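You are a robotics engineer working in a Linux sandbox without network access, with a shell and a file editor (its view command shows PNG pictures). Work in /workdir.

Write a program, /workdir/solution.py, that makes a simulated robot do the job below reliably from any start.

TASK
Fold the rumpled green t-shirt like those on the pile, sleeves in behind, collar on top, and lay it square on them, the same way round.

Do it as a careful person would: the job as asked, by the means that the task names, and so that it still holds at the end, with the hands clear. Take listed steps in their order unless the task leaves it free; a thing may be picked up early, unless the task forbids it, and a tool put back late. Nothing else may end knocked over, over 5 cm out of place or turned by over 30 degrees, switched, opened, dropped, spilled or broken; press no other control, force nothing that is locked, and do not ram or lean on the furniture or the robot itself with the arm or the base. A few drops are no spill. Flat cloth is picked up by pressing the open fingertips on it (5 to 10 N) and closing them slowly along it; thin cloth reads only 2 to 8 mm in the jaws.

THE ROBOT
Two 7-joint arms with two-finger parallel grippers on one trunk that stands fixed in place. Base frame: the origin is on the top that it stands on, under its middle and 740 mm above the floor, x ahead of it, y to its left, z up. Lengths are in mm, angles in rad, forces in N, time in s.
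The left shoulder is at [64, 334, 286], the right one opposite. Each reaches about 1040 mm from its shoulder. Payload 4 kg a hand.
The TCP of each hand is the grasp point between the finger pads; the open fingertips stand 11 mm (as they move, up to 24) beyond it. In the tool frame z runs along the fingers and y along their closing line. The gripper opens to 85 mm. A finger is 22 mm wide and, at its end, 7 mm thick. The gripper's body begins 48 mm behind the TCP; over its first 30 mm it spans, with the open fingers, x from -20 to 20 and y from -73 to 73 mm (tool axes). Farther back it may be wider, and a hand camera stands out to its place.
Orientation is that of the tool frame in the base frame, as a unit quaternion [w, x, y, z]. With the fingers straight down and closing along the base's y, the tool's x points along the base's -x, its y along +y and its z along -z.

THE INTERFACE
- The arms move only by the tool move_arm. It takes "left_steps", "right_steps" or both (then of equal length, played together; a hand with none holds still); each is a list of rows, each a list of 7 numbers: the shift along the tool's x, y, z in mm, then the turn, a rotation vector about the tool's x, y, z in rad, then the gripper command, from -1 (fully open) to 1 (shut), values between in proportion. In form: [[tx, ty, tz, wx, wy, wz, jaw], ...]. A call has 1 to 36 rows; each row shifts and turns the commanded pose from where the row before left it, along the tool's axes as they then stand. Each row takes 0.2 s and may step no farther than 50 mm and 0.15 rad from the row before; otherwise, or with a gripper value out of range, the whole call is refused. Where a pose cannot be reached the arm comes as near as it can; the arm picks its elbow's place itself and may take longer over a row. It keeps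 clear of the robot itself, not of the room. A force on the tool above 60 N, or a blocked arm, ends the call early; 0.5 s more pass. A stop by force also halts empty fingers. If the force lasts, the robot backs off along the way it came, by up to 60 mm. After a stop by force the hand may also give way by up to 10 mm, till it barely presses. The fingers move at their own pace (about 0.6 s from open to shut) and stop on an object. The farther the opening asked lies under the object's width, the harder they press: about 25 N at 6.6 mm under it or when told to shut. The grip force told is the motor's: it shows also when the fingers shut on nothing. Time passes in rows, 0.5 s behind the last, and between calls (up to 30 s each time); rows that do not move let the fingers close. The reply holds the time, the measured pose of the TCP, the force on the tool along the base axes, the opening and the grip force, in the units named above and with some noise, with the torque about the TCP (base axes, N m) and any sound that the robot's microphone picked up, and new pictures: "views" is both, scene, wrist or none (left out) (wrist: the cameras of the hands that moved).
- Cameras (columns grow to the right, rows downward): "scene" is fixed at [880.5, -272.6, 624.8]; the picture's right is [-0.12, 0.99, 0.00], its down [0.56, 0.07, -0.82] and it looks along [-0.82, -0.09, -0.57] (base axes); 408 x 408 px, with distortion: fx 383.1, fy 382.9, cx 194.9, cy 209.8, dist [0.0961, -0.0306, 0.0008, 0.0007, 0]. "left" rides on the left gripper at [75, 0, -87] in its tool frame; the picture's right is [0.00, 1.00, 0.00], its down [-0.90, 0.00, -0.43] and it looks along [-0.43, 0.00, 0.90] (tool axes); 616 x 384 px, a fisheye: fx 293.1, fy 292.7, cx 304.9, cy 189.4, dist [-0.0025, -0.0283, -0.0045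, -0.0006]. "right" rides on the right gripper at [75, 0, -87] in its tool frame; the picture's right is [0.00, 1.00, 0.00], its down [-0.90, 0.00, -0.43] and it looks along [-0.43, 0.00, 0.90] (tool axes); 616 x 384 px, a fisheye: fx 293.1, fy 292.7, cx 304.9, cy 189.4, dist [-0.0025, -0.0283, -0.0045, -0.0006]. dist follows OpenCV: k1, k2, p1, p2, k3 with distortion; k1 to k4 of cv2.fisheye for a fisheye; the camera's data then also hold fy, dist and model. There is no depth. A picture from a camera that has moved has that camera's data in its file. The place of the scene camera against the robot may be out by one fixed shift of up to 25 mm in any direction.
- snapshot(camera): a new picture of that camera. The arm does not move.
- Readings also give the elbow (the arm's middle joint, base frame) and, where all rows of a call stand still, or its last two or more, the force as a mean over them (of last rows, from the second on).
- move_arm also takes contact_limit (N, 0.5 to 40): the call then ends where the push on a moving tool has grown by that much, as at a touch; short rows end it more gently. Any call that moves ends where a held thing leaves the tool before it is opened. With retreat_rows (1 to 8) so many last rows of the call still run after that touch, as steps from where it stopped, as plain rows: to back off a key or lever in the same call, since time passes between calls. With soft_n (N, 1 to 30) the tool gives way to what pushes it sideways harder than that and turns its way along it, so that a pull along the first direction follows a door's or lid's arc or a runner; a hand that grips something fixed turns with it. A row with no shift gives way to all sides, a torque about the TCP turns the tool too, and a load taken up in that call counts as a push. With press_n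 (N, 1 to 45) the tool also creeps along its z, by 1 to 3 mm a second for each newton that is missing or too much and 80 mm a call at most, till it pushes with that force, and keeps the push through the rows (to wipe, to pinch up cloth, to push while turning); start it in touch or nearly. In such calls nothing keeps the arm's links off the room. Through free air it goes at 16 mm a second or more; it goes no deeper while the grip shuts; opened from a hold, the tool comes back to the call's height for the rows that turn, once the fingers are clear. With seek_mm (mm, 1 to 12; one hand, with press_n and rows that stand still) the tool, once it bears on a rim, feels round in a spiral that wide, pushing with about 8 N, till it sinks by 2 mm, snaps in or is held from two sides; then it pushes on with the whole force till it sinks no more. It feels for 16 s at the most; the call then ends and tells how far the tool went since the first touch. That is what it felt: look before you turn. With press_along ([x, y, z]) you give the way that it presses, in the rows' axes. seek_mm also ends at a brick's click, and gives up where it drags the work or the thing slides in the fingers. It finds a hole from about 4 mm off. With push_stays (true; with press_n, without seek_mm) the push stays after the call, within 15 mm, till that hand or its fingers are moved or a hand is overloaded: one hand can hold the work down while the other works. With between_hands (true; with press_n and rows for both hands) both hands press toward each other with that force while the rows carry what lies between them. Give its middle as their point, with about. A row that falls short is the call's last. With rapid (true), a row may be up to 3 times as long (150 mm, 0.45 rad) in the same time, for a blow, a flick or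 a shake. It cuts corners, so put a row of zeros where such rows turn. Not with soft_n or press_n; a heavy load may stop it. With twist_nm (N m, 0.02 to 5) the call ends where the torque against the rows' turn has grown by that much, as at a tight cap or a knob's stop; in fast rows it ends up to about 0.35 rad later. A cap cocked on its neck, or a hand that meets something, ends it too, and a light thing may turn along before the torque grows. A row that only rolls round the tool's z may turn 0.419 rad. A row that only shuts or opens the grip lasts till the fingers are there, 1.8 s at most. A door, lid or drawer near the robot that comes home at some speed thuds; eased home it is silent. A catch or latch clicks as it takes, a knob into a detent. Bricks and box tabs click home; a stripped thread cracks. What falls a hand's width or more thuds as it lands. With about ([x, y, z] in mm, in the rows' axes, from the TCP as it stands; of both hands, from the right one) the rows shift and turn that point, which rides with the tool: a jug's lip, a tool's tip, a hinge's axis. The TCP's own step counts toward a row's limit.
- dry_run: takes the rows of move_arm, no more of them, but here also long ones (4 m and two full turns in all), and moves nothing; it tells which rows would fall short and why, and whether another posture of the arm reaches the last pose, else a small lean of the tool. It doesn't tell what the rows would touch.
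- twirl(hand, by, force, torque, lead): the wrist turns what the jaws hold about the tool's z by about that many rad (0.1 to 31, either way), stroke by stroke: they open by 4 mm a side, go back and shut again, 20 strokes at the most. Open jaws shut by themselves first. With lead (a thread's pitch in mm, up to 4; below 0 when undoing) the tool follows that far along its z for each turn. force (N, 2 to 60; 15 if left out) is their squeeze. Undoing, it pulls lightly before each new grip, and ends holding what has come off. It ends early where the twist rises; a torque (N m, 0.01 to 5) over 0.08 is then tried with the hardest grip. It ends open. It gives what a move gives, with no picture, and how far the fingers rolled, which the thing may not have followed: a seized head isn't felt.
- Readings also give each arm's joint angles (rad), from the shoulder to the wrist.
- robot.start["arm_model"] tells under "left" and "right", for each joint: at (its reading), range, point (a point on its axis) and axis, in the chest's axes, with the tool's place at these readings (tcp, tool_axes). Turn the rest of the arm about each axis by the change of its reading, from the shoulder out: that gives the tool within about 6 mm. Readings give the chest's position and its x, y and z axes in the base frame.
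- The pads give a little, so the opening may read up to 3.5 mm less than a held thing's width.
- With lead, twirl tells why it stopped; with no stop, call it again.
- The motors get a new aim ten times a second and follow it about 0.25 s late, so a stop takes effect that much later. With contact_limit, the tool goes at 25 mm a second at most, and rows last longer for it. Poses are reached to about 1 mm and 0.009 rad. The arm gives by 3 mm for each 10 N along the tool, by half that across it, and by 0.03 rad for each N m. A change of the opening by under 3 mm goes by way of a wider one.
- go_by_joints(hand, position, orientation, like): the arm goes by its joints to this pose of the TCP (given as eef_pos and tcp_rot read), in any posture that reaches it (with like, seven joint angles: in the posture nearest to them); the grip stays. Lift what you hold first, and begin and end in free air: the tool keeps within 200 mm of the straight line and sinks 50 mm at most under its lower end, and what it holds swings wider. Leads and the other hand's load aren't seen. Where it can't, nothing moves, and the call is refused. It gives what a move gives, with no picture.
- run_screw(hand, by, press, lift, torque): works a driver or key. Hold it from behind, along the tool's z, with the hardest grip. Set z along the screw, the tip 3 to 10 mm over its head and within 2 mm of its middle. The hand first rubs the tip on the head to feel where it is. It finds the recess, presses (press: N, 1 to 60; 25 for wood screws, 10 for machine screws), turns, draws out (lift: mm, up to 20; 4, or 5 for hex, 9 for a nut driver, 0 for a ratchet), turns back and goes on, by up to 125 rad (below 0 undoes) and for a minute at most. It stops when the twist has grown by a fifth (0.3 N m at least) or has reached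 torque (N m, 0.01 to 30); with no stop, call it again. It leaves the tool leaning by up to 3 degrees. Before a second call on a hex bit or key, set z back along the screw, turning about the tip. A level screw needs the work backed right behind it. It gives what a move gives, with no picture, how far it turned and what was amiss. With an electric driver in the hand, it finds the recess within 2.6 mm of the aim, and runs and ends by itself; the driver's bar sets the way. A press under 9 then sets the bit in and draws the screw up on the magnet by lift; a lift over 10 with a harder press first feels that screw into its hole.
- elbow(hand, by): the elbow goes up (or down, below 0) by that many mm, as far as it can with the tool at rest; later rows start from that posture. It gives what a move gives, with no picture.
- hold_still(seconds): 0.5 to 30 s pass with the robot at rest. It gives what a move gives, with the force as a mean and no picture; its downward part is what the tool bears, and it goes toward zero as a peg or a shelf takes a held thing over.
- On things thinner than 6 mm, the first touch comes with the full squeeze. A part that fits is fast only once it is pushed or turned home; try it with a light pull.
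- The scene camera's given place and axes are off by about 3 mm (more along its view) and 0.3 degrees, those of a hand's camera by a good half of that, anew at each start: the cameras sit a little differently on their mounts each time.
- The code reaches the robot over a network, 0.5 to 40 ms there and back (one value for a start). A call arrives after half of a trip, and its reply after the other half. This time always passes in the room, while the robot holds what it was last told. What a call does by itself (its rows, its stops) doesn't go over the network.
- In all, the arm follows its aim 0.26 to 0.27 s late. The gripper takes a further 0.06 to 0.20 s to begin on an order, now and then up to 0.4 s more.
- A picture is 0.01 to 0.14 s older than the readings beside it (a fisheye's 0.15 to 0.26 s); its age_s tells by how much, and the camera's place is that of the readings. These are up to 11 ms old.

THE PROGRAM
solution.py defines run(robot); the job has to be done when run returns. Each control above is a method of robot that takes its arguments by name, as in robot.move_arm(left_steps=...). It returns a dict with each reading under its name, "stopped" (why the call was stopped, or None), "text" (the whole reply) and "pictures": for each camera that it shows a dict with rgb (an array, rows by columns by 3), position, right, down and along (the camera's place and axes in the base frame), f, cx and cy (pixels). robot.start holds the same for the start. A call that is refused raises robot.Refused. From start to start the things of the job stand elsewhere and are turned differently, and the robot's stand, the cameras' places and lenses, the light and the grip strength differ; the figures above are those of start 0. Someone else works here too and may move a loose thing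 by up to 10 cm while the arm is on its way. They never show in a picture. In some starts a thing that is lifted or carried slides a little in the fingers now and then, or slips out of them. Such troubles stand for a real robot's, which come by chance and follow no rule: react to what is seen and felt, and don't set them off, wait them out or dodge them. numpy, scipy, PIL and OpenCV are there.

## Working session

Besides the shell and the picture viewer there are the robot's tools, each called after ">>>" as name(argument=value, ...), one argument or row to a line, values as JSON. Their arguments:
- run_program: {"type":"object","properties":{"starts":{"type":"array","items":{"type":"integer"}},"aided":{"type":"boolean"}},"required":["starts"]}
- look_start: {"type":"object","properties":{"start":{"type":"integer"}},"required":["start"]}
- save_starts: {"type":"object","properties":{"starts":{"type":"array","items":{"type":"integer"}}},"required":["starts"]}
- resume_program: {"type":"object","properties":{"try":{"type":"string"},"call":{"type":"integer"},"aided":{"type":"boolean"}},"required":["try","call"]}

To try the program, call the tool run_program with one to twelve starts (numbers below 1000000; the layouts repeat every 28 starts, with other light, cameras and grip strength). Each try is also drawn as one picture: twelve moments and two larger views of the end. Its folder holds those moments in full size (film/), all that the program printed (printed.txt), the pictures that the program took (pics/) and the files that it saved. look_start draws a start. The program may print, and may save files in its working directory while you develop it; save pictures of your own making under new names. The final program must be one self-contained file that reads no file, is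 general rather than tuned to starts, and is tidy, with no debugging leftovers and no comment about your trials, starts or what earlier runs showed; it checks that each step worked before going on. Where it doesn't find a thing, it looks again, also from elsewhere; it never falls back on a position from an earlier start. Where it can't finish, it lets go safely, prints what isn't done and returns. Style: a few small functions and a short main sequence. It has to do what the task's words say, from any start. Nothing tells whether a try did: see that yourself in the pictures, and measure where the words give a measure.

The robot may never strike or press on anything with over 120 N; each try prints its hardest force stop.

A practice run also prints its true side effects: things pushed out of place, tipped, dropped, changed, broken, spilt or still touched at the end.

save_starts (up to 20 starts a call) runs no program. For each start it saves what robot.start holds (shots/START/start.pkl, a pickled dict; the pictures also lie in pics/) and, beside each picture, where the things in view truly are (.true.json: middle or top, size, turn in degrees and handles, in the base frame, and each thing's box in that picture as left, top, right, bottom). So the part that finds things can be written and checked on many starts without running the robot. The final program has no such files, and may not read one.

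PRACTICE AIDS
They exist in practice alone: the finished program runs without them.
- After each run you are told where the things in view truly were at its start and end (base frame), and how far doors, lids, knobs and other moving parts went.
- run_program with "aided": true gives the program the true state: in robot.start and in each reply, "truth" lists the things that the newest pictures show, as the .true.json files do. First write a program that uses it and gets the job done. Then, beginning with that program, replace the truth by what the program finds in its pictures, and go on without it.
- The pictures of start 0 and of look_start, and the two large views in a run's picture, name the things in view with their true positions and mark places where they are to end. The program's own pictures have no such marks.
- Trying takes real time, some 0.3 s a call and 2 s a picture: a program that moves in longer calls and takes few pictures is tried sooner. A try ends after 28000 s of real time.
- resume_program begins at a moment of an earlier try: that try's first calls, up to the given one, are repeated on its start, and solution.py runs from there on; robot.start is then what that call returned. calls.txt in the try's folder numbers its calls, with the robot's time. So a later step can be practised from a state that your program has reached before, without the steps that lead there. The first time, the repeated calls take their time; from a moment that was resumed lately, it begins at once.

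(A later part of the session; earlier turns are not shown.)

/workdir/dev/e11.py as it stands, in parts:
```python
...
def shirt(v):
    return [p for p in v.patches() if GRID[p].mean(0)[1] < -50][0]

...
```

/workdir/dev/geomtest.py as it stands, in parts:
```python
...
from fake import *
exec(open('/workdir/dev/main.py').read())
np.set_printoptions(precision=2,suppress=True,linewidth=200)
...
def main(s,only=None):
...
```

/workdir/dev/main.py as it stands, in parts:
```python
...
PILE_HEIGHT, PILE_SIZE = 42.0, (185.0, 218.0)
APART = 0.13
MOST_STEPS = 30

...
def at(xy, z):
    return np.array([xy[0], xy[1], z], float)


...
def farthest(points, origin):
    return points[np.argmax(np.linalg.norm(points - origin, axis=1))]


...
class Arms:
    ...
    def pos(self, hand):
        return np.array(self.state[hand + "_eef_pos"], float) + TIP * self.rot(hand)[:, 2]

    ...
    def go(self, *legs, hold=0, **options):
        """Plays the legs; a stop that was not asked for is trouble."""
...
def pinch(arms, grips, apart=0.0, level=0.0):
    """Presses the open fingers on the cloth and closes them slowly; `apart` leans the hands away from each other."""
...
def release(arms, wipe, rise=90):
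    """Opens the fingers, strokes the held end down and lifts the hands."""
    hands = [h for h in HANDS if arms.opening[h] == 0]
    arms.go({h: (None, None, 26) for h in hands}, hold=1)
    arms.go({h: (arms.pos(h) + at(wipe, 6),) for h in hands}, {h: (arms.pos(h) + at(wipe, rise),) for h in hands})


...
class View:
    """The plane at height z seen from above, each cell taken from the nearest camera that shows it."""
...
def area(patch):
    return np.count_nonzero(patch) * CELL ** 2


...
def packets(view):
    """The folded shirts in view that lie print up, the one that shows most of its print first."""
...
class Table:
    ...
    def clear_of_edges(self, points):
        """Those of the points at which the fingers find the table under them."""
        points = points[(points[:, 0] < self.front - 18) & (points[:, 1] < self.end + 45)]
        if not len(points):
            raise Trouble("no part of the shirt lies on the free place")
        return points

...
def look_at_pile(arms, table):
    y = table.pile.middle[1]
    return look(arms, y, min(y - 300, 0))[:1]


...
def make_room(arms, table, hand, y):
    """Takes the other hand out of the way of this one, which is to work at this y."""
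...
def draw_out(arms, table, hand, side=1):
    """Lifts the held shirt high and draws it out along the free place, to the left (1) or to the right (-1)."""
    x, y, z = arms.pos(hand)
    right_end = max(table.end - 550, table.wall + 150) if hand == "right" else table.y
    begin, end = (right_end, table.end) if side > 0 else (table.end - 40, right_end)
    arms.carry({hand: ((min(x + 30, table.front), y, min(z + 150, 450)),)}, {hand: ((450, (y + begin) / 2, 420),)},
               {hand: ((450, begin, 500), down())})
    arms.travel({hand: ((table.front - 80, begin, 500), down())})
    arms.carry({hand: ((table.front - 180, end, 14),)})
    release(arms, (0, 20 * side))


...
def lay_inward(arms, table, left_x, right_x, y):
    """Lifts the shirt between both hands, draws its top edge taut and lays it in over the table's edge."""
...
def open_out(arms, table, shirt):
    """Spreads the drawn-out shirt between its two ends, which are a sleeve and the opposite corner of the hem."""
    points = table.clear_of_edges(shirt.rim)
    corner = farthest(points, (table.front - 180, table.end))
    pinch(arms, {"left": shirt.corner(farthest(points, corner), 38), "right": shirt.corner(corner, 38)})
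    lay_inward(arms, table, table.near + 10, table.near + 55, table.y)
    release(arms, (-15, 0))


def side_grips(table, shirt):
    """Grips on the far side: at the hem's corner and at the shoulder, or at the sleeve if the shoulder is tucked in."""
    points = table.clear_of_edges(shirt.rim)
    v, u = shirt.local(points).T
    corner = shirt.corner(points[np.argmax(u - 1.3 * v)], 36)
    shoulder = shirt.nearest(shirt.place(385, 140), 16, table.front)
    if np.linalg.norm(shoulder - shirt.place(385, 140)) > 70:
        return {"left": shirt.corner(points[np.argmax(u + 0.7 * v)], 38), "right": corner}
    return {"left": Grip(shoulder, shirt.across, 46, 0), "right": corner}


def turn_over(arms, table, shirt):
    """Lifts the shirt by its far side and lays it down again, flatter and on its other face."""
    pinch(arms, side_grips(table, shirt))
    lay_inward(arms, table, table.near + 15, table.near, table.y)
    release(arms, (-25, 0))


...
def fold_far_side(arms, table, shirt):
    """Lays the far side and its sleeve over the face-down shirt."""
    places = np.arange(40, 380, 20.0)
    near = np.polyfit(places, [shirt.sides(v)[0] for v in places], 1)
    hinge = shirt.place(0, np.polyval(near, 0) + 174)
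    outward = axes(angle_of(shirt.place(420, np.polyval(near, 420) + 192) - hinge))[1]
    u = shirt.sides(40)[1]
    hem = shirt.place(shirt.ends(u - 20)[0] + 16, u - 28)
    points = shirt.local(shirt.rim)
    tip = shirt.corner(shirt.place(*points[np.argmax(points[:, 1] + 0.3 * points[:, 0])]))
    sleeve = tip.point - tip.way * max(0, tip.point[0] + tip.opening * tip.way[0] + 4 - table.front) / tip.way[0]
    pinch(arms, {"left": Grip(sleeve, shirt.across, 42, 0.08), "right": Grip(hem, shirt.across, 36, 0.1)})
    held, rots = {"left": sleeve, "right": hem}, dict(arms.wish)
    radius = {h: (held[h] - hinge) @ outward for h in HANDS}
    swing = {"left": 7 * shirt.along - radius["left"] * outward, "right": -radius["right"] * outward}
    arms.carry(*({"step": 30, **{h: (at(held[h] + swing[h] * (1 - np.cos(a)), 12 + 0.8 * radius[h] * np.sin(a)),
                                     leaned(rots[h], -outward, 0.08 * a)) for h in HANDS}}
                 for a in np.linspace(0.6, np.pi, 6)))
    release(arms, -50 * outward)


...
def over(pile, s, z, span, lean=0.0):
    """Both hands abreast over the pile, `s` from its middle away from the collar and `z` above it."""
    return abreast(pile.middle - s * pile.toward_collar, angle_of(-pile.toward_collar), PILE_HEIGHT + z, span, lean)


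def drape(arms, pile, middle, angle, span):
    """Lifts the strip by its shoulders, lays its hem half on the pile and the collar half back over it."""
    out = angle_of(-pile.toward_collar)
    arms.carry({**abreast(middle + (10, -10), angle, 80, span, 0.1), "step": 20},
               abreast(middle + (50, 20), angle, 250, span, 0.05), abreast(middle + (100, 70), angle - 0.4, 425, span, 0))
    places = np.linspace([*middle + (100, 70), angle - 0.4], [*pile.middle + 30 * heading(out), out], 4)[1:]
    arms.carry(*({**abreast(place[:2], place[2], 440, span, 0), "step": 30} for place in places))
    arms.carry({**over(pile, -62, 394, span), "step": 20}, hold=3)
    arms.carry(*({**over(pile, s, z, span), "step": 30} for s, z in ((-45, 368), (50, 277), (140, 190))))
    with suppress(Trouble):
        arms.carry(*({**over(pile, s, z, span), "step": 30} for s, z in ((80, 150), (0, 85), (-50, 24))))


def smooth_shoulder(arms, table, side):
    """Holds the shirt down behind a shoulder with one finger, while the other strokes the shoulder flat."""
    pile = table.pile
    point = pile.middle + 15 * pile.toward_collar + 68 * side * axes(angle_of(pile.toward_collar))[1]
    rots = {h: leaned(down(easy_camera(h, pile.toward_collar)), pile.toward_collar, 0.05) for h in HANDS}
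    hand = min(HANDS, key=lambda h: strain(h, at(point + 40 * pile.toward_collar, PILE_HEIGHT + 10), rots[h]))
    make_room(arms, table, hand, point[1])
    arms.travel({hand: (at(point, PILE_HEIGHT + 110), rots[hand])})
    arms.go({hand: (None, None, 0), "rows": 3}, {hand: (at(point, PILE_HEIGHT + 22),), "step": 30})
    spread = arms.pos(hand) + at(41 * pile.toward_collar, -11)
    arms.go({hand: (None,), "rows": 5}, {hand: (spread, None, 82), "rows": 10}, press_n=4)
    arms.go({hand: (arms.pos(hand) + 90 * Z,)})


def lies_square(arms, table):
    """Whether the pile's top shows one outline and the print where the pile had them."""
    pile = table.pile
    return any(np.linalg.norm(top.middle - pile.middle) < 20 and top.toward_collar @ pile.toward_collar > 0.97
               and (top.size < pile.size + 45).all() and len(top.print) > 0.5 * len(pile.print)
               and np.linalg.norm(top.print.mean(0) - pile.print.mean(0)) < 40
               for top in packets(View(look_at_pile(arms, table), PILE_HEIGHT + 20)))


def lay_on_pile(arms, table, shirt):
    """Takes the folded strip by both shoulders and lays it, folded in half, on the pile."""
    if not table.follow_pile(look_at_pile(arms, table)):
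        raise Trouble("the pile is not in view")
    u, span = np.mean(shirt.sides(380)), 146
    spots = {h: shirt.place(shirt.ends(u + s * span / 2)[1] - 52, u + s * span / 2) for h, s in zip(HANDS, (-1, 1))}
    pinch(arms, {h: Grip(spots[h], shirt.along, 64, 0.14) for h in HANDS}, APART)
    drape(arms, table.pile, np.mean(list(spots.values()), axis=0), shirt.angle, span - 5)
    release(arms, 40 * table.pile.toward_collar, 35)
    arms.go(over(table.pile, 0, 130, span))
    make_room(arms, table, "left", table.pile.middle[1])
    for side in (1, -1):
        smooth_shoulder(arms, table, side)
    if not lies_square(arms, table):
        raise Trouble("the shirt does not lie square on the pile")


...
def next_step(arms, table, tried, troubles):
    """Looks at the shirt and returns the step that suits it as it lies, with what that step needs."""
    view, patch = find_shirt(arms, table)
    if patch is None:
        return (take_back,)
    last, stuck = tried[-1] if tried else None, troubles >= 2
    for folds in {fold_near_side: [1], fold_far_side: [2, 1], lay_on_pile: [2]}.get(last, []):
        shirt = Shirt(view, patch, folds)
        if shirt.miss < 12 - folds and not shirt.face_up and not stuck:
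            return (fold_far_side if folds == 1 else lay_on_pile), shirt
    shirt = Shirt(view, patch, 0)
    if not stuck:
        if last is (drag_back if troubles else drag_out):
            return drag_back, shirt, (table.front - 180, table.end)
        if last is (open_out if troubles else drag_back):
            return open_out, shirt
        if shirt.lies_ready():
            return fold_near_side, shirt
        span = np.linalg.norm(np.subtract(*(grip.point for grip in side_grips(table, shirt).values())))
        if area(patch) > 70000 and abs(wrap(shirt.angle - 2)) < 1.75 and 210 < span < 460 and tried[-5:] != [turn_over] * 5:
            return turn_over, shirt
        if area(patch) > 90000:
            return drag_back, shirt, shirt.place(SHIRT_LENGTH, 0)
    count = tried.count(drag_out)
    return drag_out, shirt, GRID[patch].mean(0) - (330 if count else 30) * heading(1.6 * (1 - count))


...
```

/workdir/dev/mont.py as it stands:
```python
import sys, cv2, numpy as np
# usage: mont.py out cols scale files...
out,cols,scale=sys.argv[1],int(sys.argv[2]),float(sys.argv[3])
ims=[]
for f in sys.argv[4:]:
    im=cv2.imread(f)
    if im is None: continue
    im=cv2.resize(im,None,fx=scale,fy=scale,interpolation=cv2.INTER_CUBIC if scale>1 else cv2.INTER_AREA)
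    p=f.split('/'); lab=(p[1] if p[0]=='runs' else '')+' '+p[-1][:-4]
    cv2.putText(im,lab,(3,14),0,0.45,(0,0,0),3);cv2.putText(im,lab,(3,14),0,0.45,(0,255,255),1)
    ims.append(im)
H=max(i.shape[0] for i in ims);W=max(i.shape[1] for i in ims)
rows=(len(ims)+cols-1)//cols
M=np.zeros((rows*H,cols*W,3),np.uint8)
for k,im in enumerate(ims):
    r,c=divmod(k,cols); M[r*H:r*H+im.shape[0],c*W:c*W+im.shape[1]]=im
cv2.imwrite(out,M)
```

View /tmp/m.png

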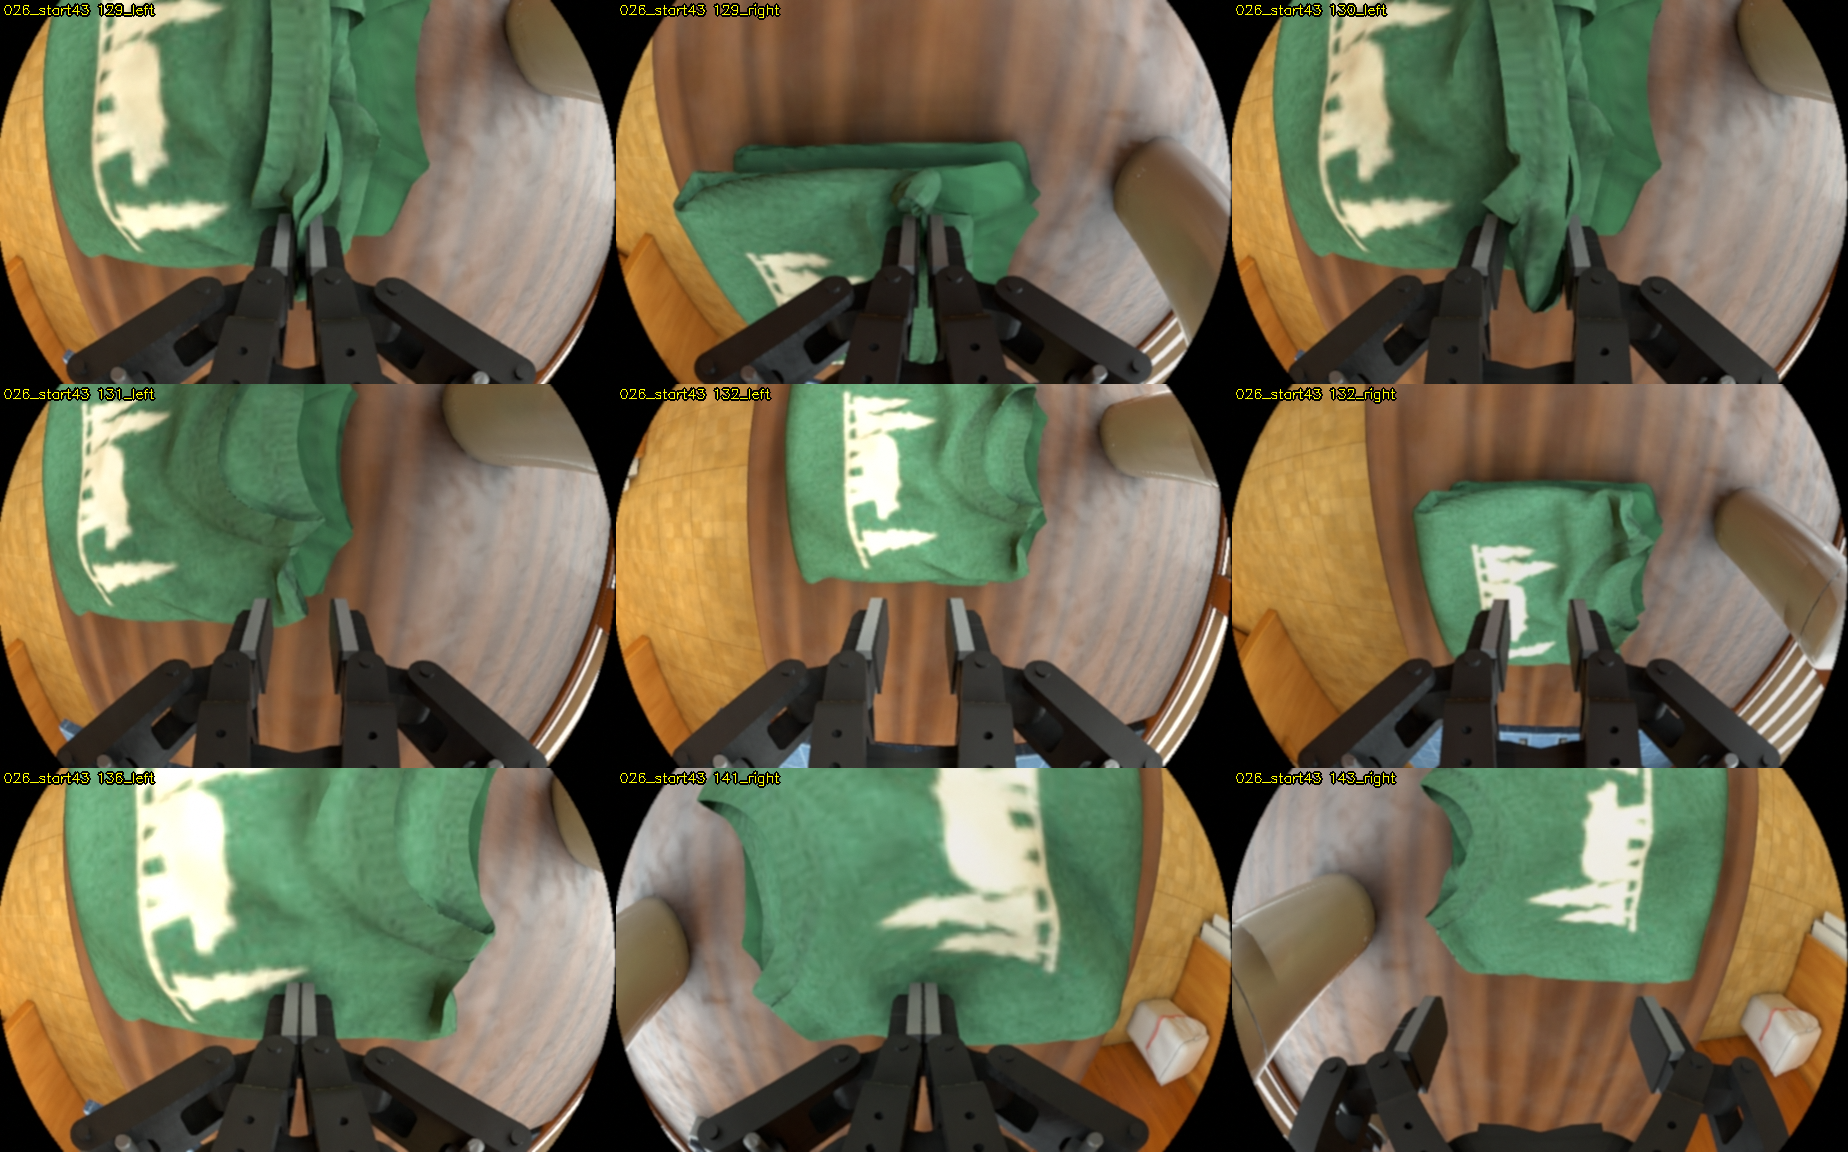

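View /workdir/runs/026_start43/film.png

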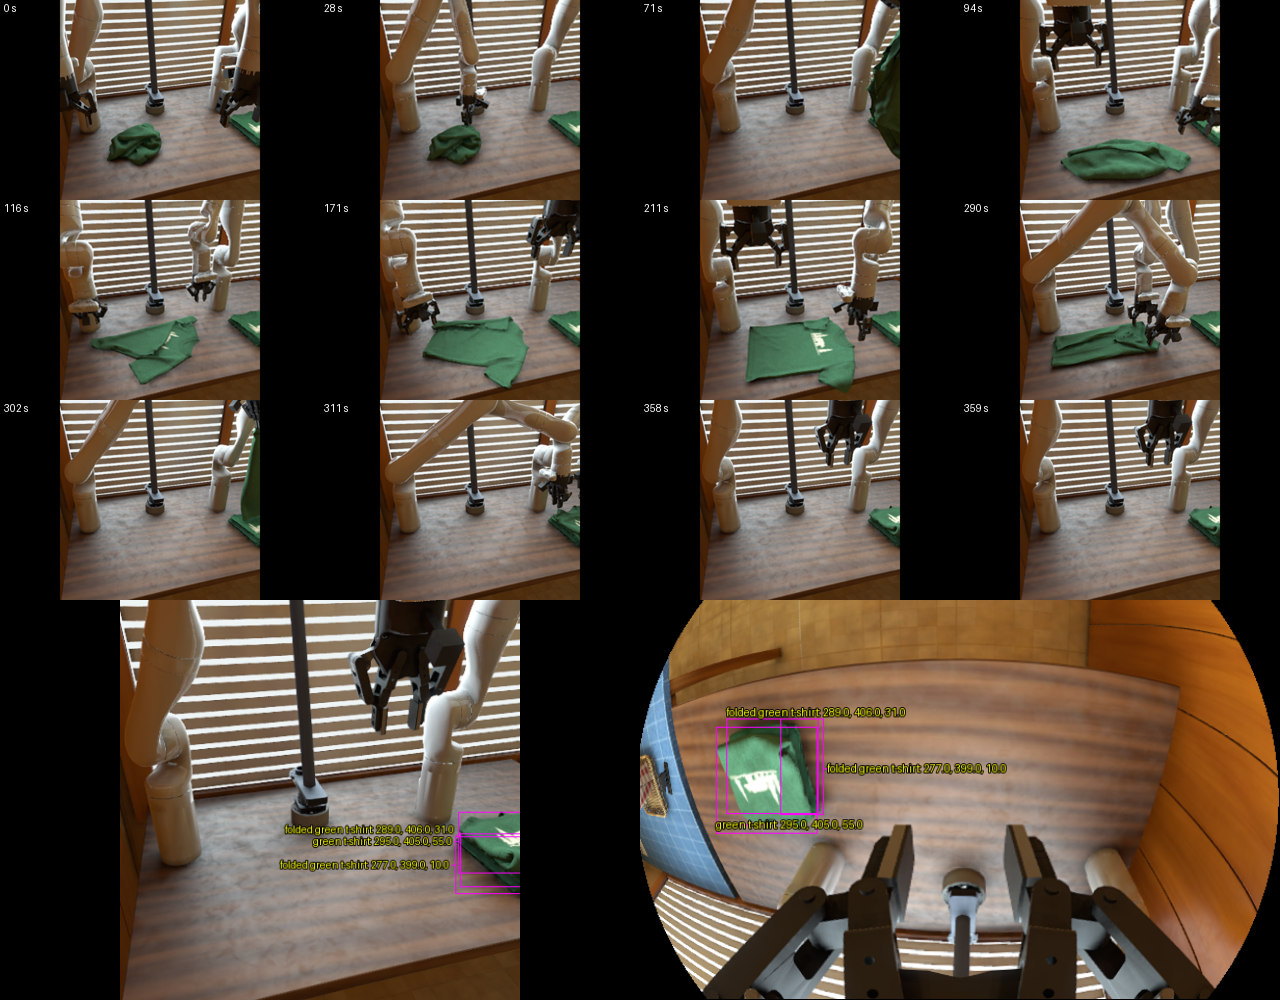

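```bash
cd /workdir && P=runs/026_start48/pics; python3 dev/mont.py /tmp/m.png 3 1.0 $P/129_left.png $P/129_right.png $P/131_left.png $P/131_right.png $P/132_left.png $P/132_right.png $P/136_right.png $P/138_right.png $P/141_left.png; tail -20 runs/026_start48/moves.txt | cut -c1-100
```

```text
101 move_ 10 rt46 t309.3  l [226 202  91] w4.9 F[ 0.5 -0.8  1. ] q[ 0.7  0.3  0.3  2.5 -0.4  0.6  1.
102 move_ 2 rt20 t310.5  l [226 202  91] w25.6 F[1.2 0.1 0.9] q[ 0.7  0.3  0.3  2.5 -0.4  0.6  1.8] 
103 move_ 2 rt17 t311.7  l [191 213 126] w25.6 F[-1.3 -0.6 -0.4] q[ 0.8  0.2  0.3  2.5 -0.2  0.7  1.
104 move_ 3 rt12 t312.9  l [273 186 198] w25.6 F[ 0.  -0.5  0.5] q[ 0.8  0.   0.3  2.3 -0.2  0.9  1.
105 go_by 0 rt7 t320.7  r [ 440 -205  424] w25.9 F[-0.5 -0.1 -0.5] q[ 0.3  0.2 -0.   1.2 -0.   1.7 -
106 go_by 0 rt4 t326.1  l [418 548 423] w25.6 F[ 0.1 -0.5 -0.6] q[-0.5  0.3  0.1  1.2 -0.   1.7  0. 
107 go_by 0 rt3 t329.1  r [255 185 176] w25.9 F[-0.2 -0.7  0.5] q[ 1.2  0.7 -0.   1.3  0.1  1.2 -0. 
108 move_ 6 rt9 t331.6  r [255 185  88] w0.0 F[-1.3 -1.1  0.1] q[ 1.2  0.8 -0.   1.4  0.1  0.9 -0.1]
109 move_ 15 rt60 t335.2  r [217 199  65] w82.8 F[ 0.4 -0.6  1.4] q[ 1.3  0.8 -0.   1.4  0.1  0.9 -0
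110 move_ 2 rt17 t336.2  r [217 200 155] w82.8 F[-0.3  0.3 -0.7] q[ 1.3  0.7 -0.   1.3  0.1  1.1 -0.
111 go_by 0 rt8 t339.8  r [ 440 -264  424] w82.8 F[1.  0.4 0. ] q[ 0.2  0.2  0.1  1.3 -0.   1.7 -0.2
112 go_by 0 rt5 t344.6  l [208  56 176] w25.6 F[ 0.3 -0.3  0.8] q[ 1.1  0.2 -0.   2.2  0.1  0.8  0.8
113 move_ 6 rt10 t347.0  l [208  57  88] w0.0 F[ 0.1 -0.4 -0.6] q[ 1.1  0.4 -0.   2.3  0.1  0.4  0.7
114 move_ 15 rt44 t350.5  l [169  71  68] w82.4 F[ 0.7 -0.5  0.4] q[1.2 0.4 0.  2.4 0.1 0.3 0.6] e[1
115 move_ 2 rt7 t351.5  l [167  72 158] w82.4 F[-0.1 -1.  -0.3] q[ 1.2  0.1 -0.   2.3  0.1  0.7  0.7
116 go_by 0 rt3 t355.6  l [443 115 424] w82.4 F[0.  0.1 0. ] q[ 0.5  0.4  0.   1.  -0.1  1.9 -0.5] e
117 go_by 0 rt1 t356.8  r [ 442 -184  424] w82.8 F[-0.3  0.1 -0.2] q[ 0.3  0.3  0.   1.1 -0.   1.8 -
118 move_ 2 rt4 t357.8  l [443 115 424] w85.2 F[ 0.  -0.4  0.3] q[ 0.5  0.4  0.   1.  -0.1  1.9 -0.5
119 move_ 2 rt4 t359.3  l [443 115 424] w39.6 F[-0.4 -0.6  0.1] q[ 0.5  0.4  0.   1.  -0.1  1.9 -0.5
120 move_ 1 rt4 t360.1  l [443 115 424] w39.6 F[0.5 0.  0. ] q[ 0.5  0.4  0.   1.  -0.1  1.9 -0.5] e
```

View /tmp/m.png

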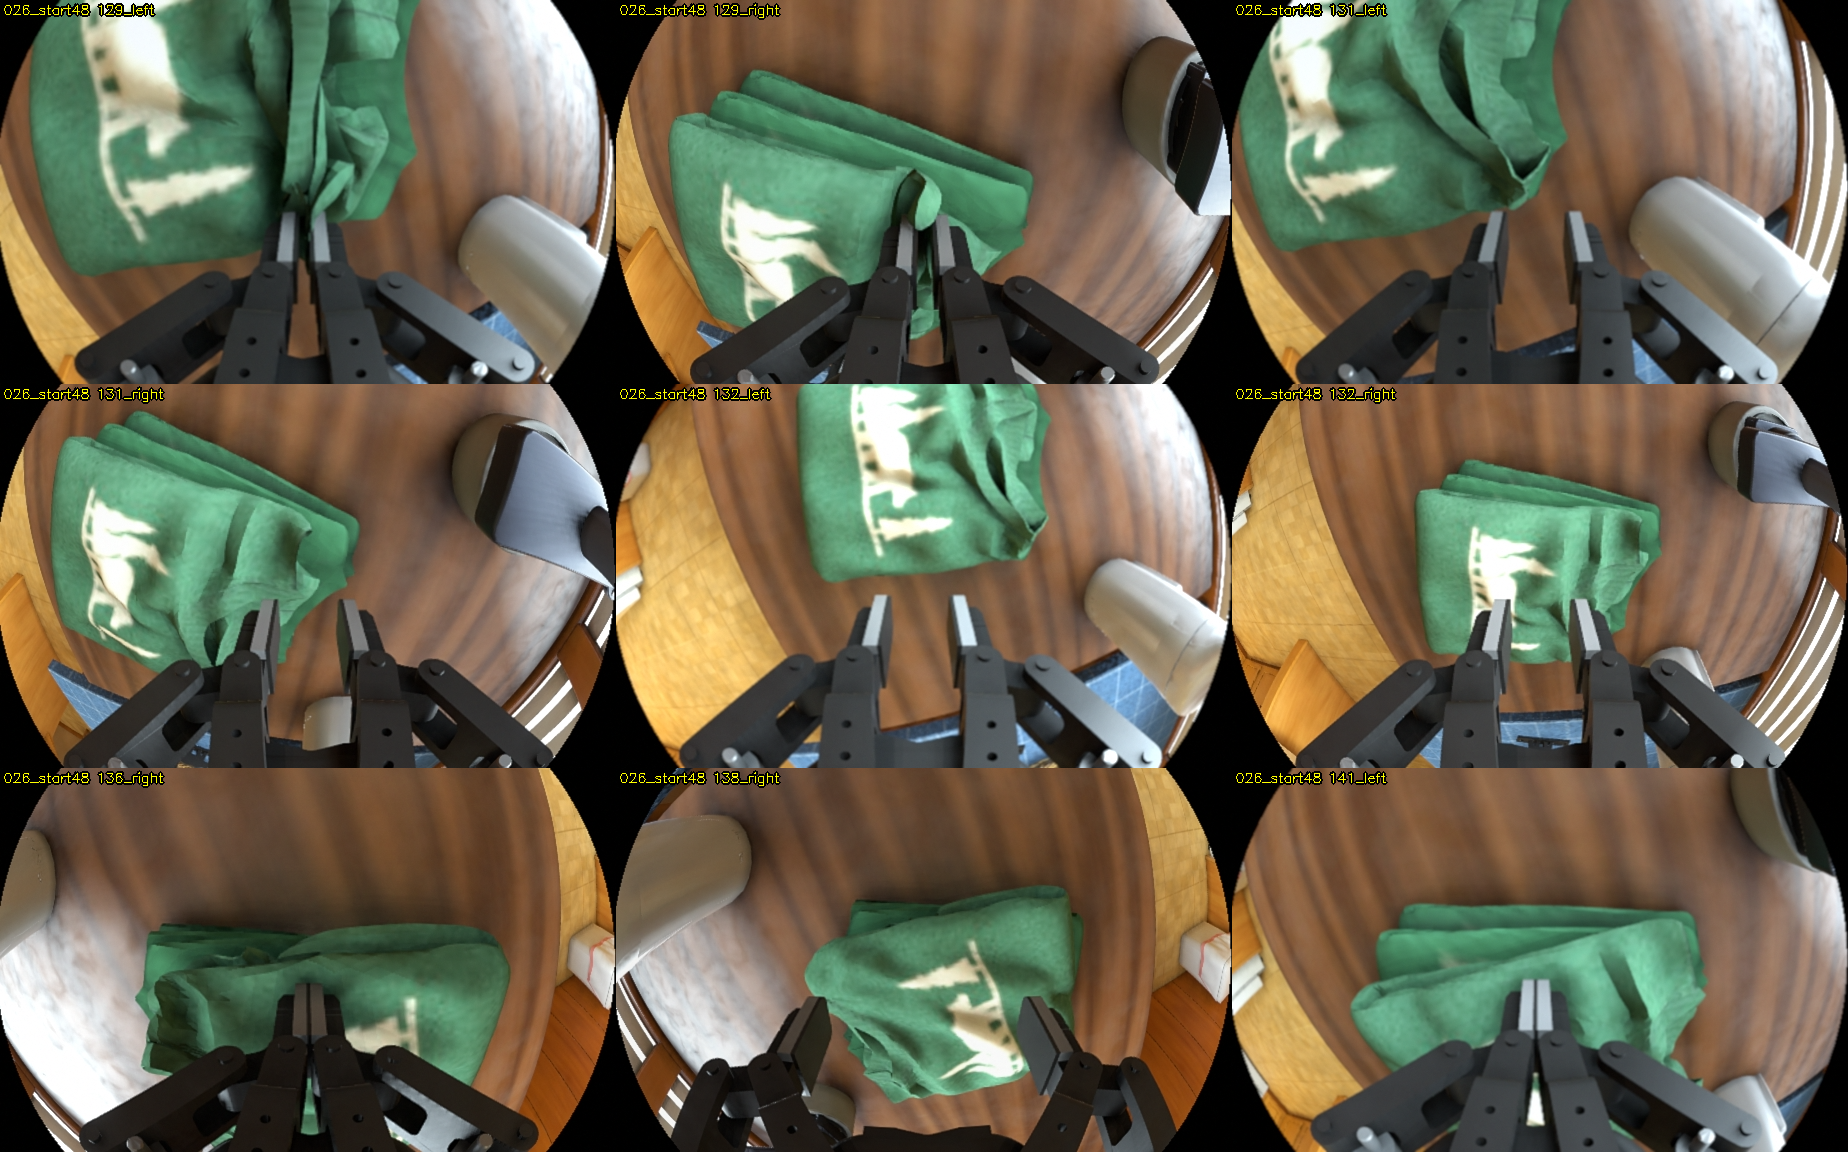

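```bash
cd /workdir && cp dev/main.py dev/main_026.py && python3 - <<'E'
s=open('dev/main.py').read()
def rep(a,b):
    global s
    assert s.count(a)==1,(s.count(a),a)
    s=s.replace(a,b)
rep('MOST_STEPS = 30','MOST_STEPS = 40')
rep('''def side_grips(table, shirt):''','''def shift_grip(arms, table, shirt):
    """Spreads the shirt between its left end and its far corner, so that a flap rolled around its ends falls out."""
    points = table.clear_of_edges(shirt.rim)
    left = farthest(points, farthest(points, (table.front - 180, table.end)))
    corner = points[np.argmax(points @ (1, 0.2) - 999 * (np.linalg.norm(points - left, axis=1) < 270))]
    pinch(arms, {"left": shirt.corner(left, 38), "right": shirt.corner(corner, 36)})
    lay_inward(arms, table, table.near + 10, table.near + 20, table.y)
    release(arms, (-20, 0))


def side_grips(table, shirt):''')
i=s.index('def smooth_shoulder'); j=s.index('def lay_on_pile')
s=s[:i]+'''def lies_square(arms, table):
    """Whether the pile still shows one outline, with a print on top that lies as the pile's own did."""
    def long_axis(points):
        return np.linalg.eigh(np.cov(points.T))[1][:, 1]

    pile = table.pile
    place = pile.print.mean(0) + 20 * pile.toward_collar
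    return any(np.linalg.norm(top.middle - pile.middle) < 22 and (top.size < pile.size + 48).all()
               and len(top.print) > 0.5 * len(pile.print) and np.linalg.norm(top.print.mean(0) - place) < 40
               and abs(long_axis(top.print) @ long_axis(pile.print)) > np.cos(0.25)
               for top in packets(View(look_at_pile(arms, table), PILE_HEIGHT + 20)))


'''+s[j:]
rep('''    release(arms, 40 * table.pile.toward_collar, 35)
    arms.go(over(table.pile, 0, 130, span))
    make_room(arms, table, "left", table.pile.middle[1])
    for side in (1, -1):
        smooth_shoulder(arms, table, side)
''','''    release(arms, at(52 * table.pile.toward_collar, 0), 35)
    arms.go(over(table.pile, 0, 130, span))
    make_room(arms, table, "left", table.pile.middle[1])
''')
rep('(-50, 24))','(-55, 24))')
rep('''{h: (arms.pos(h) + at(wipe, 6),) for h in hands}, {h: (arms.pos(h) + at(wipe, rise),) for h in hands})''','''{h: (arms.pos(h) + wipe,) for h in hands}, {h: (arms.pos(h) + at(wipe, rise),) for h in hands})''')
rep('release(arms, (0, 20 * side))','release(arms, (0, 20 * side, 6))')
rep('release(arms, (-15, 0))','release(arms, (-15, 0, 6))')
rep('release(arms, (-20, 0))','release(arms, (-20, 0, 6))')
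s=s.replace('release(arms, (-25, 0))','release(arms, (-25, 0, 6))')
rep('release(arms, -50 * outward)','release(arms, at(-50 * outward, 6))')
rep('''        if last is (drag_back if troubles else drag_out):
            return drag_back, shirt, (table.front - 180, table.end)
        if last is (open_out if troubles else drag_back):
            return open_out, shirt
''','''        if last in ([open_out] if troubles else [drag_out, drag_back]):
            return open_out, shirt
''')
rep('''        if area(patch) > 90000:
''','''        if last in (open_out, shift_grip) and tried[-2:] != [shift_grip] * 2:
            return shift_grip, shirt
        if area(patch) > 90000:
''')
open('dev/main.py','w').write(s)
E
cat dev/geomtest.py; cat dev/gt.sh
```

```text
# runs the motion functions on the Fake robot with ideal shirts, for all layouts; reports clearances
import sys,glob,json,pickle; sys.path.insert(0,'/workdir/dev')
from fake import *
exec(open('/workdir/dev/main.py').read())
np.set_printoptions(precision=2,suppress=True,linewidth=200)
FRONT={4:387,24:437,26:437}
WALL={**{s:-470 for s in range(28)},**{s:-420 for s in (1,4,15,21,24,26)},10:-570,0:-670,13:-670,**{s:-770 for s in (6,8,12,16,17,20,25)}}
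def truth(s):
    T={}
    for f in glob.glob(f'/workdir/shots/{s}/pics/*.true.json'):
        for t in json.load(open(f))['things']: T[(t['name'],round(t['centre'][2]/20) if 'fold' in t['name'] else 0)]=t
    return T
PILES={1:(310,429,10),2:(327,453,11),3:(307,368,-25),4:(135,515,21),5:(286,414,10),6:(222,158,10),7:(315,450,-8),8:(226,149,5),9:(288,501,19),10:(292,341,-24),11:(334,398,6),12:(283,143,-27),13:(260,132,-4),14:(280,446,28),15:(295,402,4),16:(255,128,14),17:(340,76,-6),18:(279,445,-1),19:(292,473,11),20:(237,117,-24),21:(238,542,-15),22:(305,362,-21),23:(292,416,-10),24:(231,522,28),25:(236,87,-22),26:(168,536,-18),27:(288,416,32),0:(257,152,11)}
def poly(points):
    m=np.zeros(GRID.shape[:2],np.uint8); cv2.fillPoly(m,[np.rint((np.array(points)-CORNER)/CELL)[:,::-1].astype(np.int32)],1); return m>0
class V: pale=np.zeros(GRID.shape[:2],bool)
def segd(a,b,c,d):
    t=np.linspace(0,1,14)[:,None]; return np.linalg.norm((a+t*(b-a))[:,None]-(c+t*(d-c))[None],axis=-1).min()
def body(h,q):
    x,R,P,_=ARM[h].fk(q); w=x-310*R[:,2]
    return dict(base=(SHOULDER[h]*(1,1,0),SHOULDER[h]),up=(SHOULDER[h],P[3]),fore=(P[3],w),hand=(w,x-70*R[:,2])),x+R@(75,0,-87),x+R@(-45,0,-100),x,R,w,P[3]
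def report(name,F,i0,wall):
    tr=F.trace[i0:]; aa=(1e9,''); cam=1e9; wl=(1e9,''); pole=1e9; jm=0; own=1e9
    for t in tr:
        L,Rr=body('left',t['left']),body('right',t['right'])
        for k,a in L[0].items():
            for m,b in Rr[0].items(): aa=min(aa,(segd(*a,*b),k+'-'+m))
        for A,B in ((L,Rr),(Rr,L)):
            cam=min(cam,np.linalg.norm(A[1]-B[2])-40,np.linalg.norm(A[1]-B[1])-50,segd(A[1],A[1],*B[0]['hand'])-65)
            for k in ('fore','hand'): pole=min(pole,segd(*A[0][k],np.zeros(3),np.array([0,0,900.])))
            own=min(own,segd(*A[0]['hand'],*A[0]['base']),segd(A[1],A[1],*A[0]['base'])+20)
        wl=min(wl,(Rr[5][1]-50-wall,'wr'),(Rr[6][1]-55-wall,'el'),(Rr[1][1]-25-wall,'ca'),(Rr[3][1]-40-wall,'tc'))
    ex=min(body('left',t['left'])[6][0] for t in tr); q=np.array([[t[h] for h in HANDS] for t in tr])
    print('  %-15s n%3d arm %4.0f %-10s cam %4.0f wall %4.0f %s pole %4.0f own %4.0f ex %4.0f q6 %.2f L q3 %.1f q7 %.1f..%.1f  R q3 %.1f q7 %.1f..%.1f'%(name,len(tr),aa[0],aa[1],cam,*wl,pole,own,ex,abs(q[:,:,5]).max(),abs(q[:,0,2]).max(),q[:,0,6].min(),q[:,0,6].max(),abs(q[:,1,2]).max(),q[:,1,6].min(),q[:,1,6].max()))
def shirt_at(folds,x,y):
    return Shirt(V,poly(np.array([x,y])+outline(folds)@axes(np.pi/2)),folds)
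_Table=Table
PILES.update({4:(143,523,21),21:(242,550,-15),24:(241,527,28),26:(170,540,-14),10:(294,345,-22),14:(284,450,28),25:(241,87,-18)})
def main(s,only=None):
    global Table,lies_square
    S=pickle.load(open(f'/workdir/shots/{s}/start.pkl','rb'))
    F=Fake({h:S[h+'_joint angles'] for h in HANDS}); mv=F.move_arm
    def move(**kw):
        if 'contact_limit' in kw: kw={k:v[:1] if k.endswith('steps') else v for k,v in kw.items()}
        return mv(**kw)
    F.move_arm=move; A=Arms(F)
    x,y,a=PILES[s]; d=axes(np.radians(a)); pile=Packet(np.array([x,y],float),-d[0],None,poly((x,y)+np.array([(110,94),(110,-94),(-110,-94),(-110,94)])@d),None)
    T=_Table.__new__(_Table); T.front,T.wall=FRONT.get(s,487),WALL[s]; T.near=max(T.front-350,75.); T.set_pile(pile); T.follow_pile=lambda p:True
    def Table(p): pass
    def lies_square(arms,table): return look_at_pile(arms,table)
    print(s,PILES[s],T.front,T.wall,T.y)
    heap=[t for (n,_),t in truth(s).items() if 'fold' not in n][0]['centre']
    fy=max(min(T.y,-160),T.wall+310)
    steps=[('survey',lambda:survey(A)),
      ('drag_out',lambda:drag_out(A,T,Shirt(V,poly(np.array(heap[:2])+[(100,-50),(70,70),(-80,108),(-60,-90)]),0),np.array(heap[:2])-(0,30))),
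      ('drag_back',lambda:drag_back(A,T,Shirt(V,poly(np.array([T.front-180,T.end+20])+[(20,0),(150,-280),(80,-460),(-50,-280),(-20,0)]),0),(T.front-180,T.end))),
      ('open_out',lambda:open_out(A,T,Shirt(V,poly(np.array([T.front-180,max(T.end-550,T.wall+150)-25])+[(20,0),(150,280),(80,480),(-50,280),(-20,0)]),0))),
      ('turn_over',lambda:turn_over(A,T,shirt_at(0,T.near+150,T.y-215))),
      ('near',lambda:fold_near_side(A,T,shirt_at(0,T.near+150,T.y-215))),
      ('far',lambda:fold_far_side(A,T,shirt_at(1,T.near+112,fy-220))),
      ('pile',lambda:lay_on_pile(A,T,shirt_at(2,T.near+112,fy-220))),
      ('back',lambda:(make_room(A,T,'left',T.y),pinch(A,{'left':Grip(pile.middle,Y[:2],60,0)},level=47),draw_out(A,T,'left')))]
    for name,f in steps:
        if only and name not in only+['survey']: continue
        i0=len(F.trace)
        try:
            if name not in('survey','end'): look(A,T.y+150,T.y-150)
            f()
        except Trouble as e:
            print('   TROUBLE',name,A.state['text'].strip(),A.pos('left'),A.pos('right'),F.q); A.opening={h:85 for h in HANDS}
        report(name,F,i0,T.wall)
    return F
if __name__=='__main__':
    only=[a for a in sys.argv[1:] if not a.isdigit()]
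    for s in map(int,[a for a in sys.argv[1:] if a.isdigit()]): main(s,only)
#!/bin/bash
cd /workdir; (python3 dev/geomtest.py $1 $(seq 0 13) > /tmp/g1.txt & python3 dev/geomtest.py $1 $(seq 14 27) > /tmp/g2.txt; wait; cat /tmp/g1.txt /tmp/g2.txt | grep -v survey | cut -c1-150 | awk '/^[0-9]/{h=$0; gsub(/ /,"",h); h=$1" "$2$3$4; next}{print h, $0}')
```

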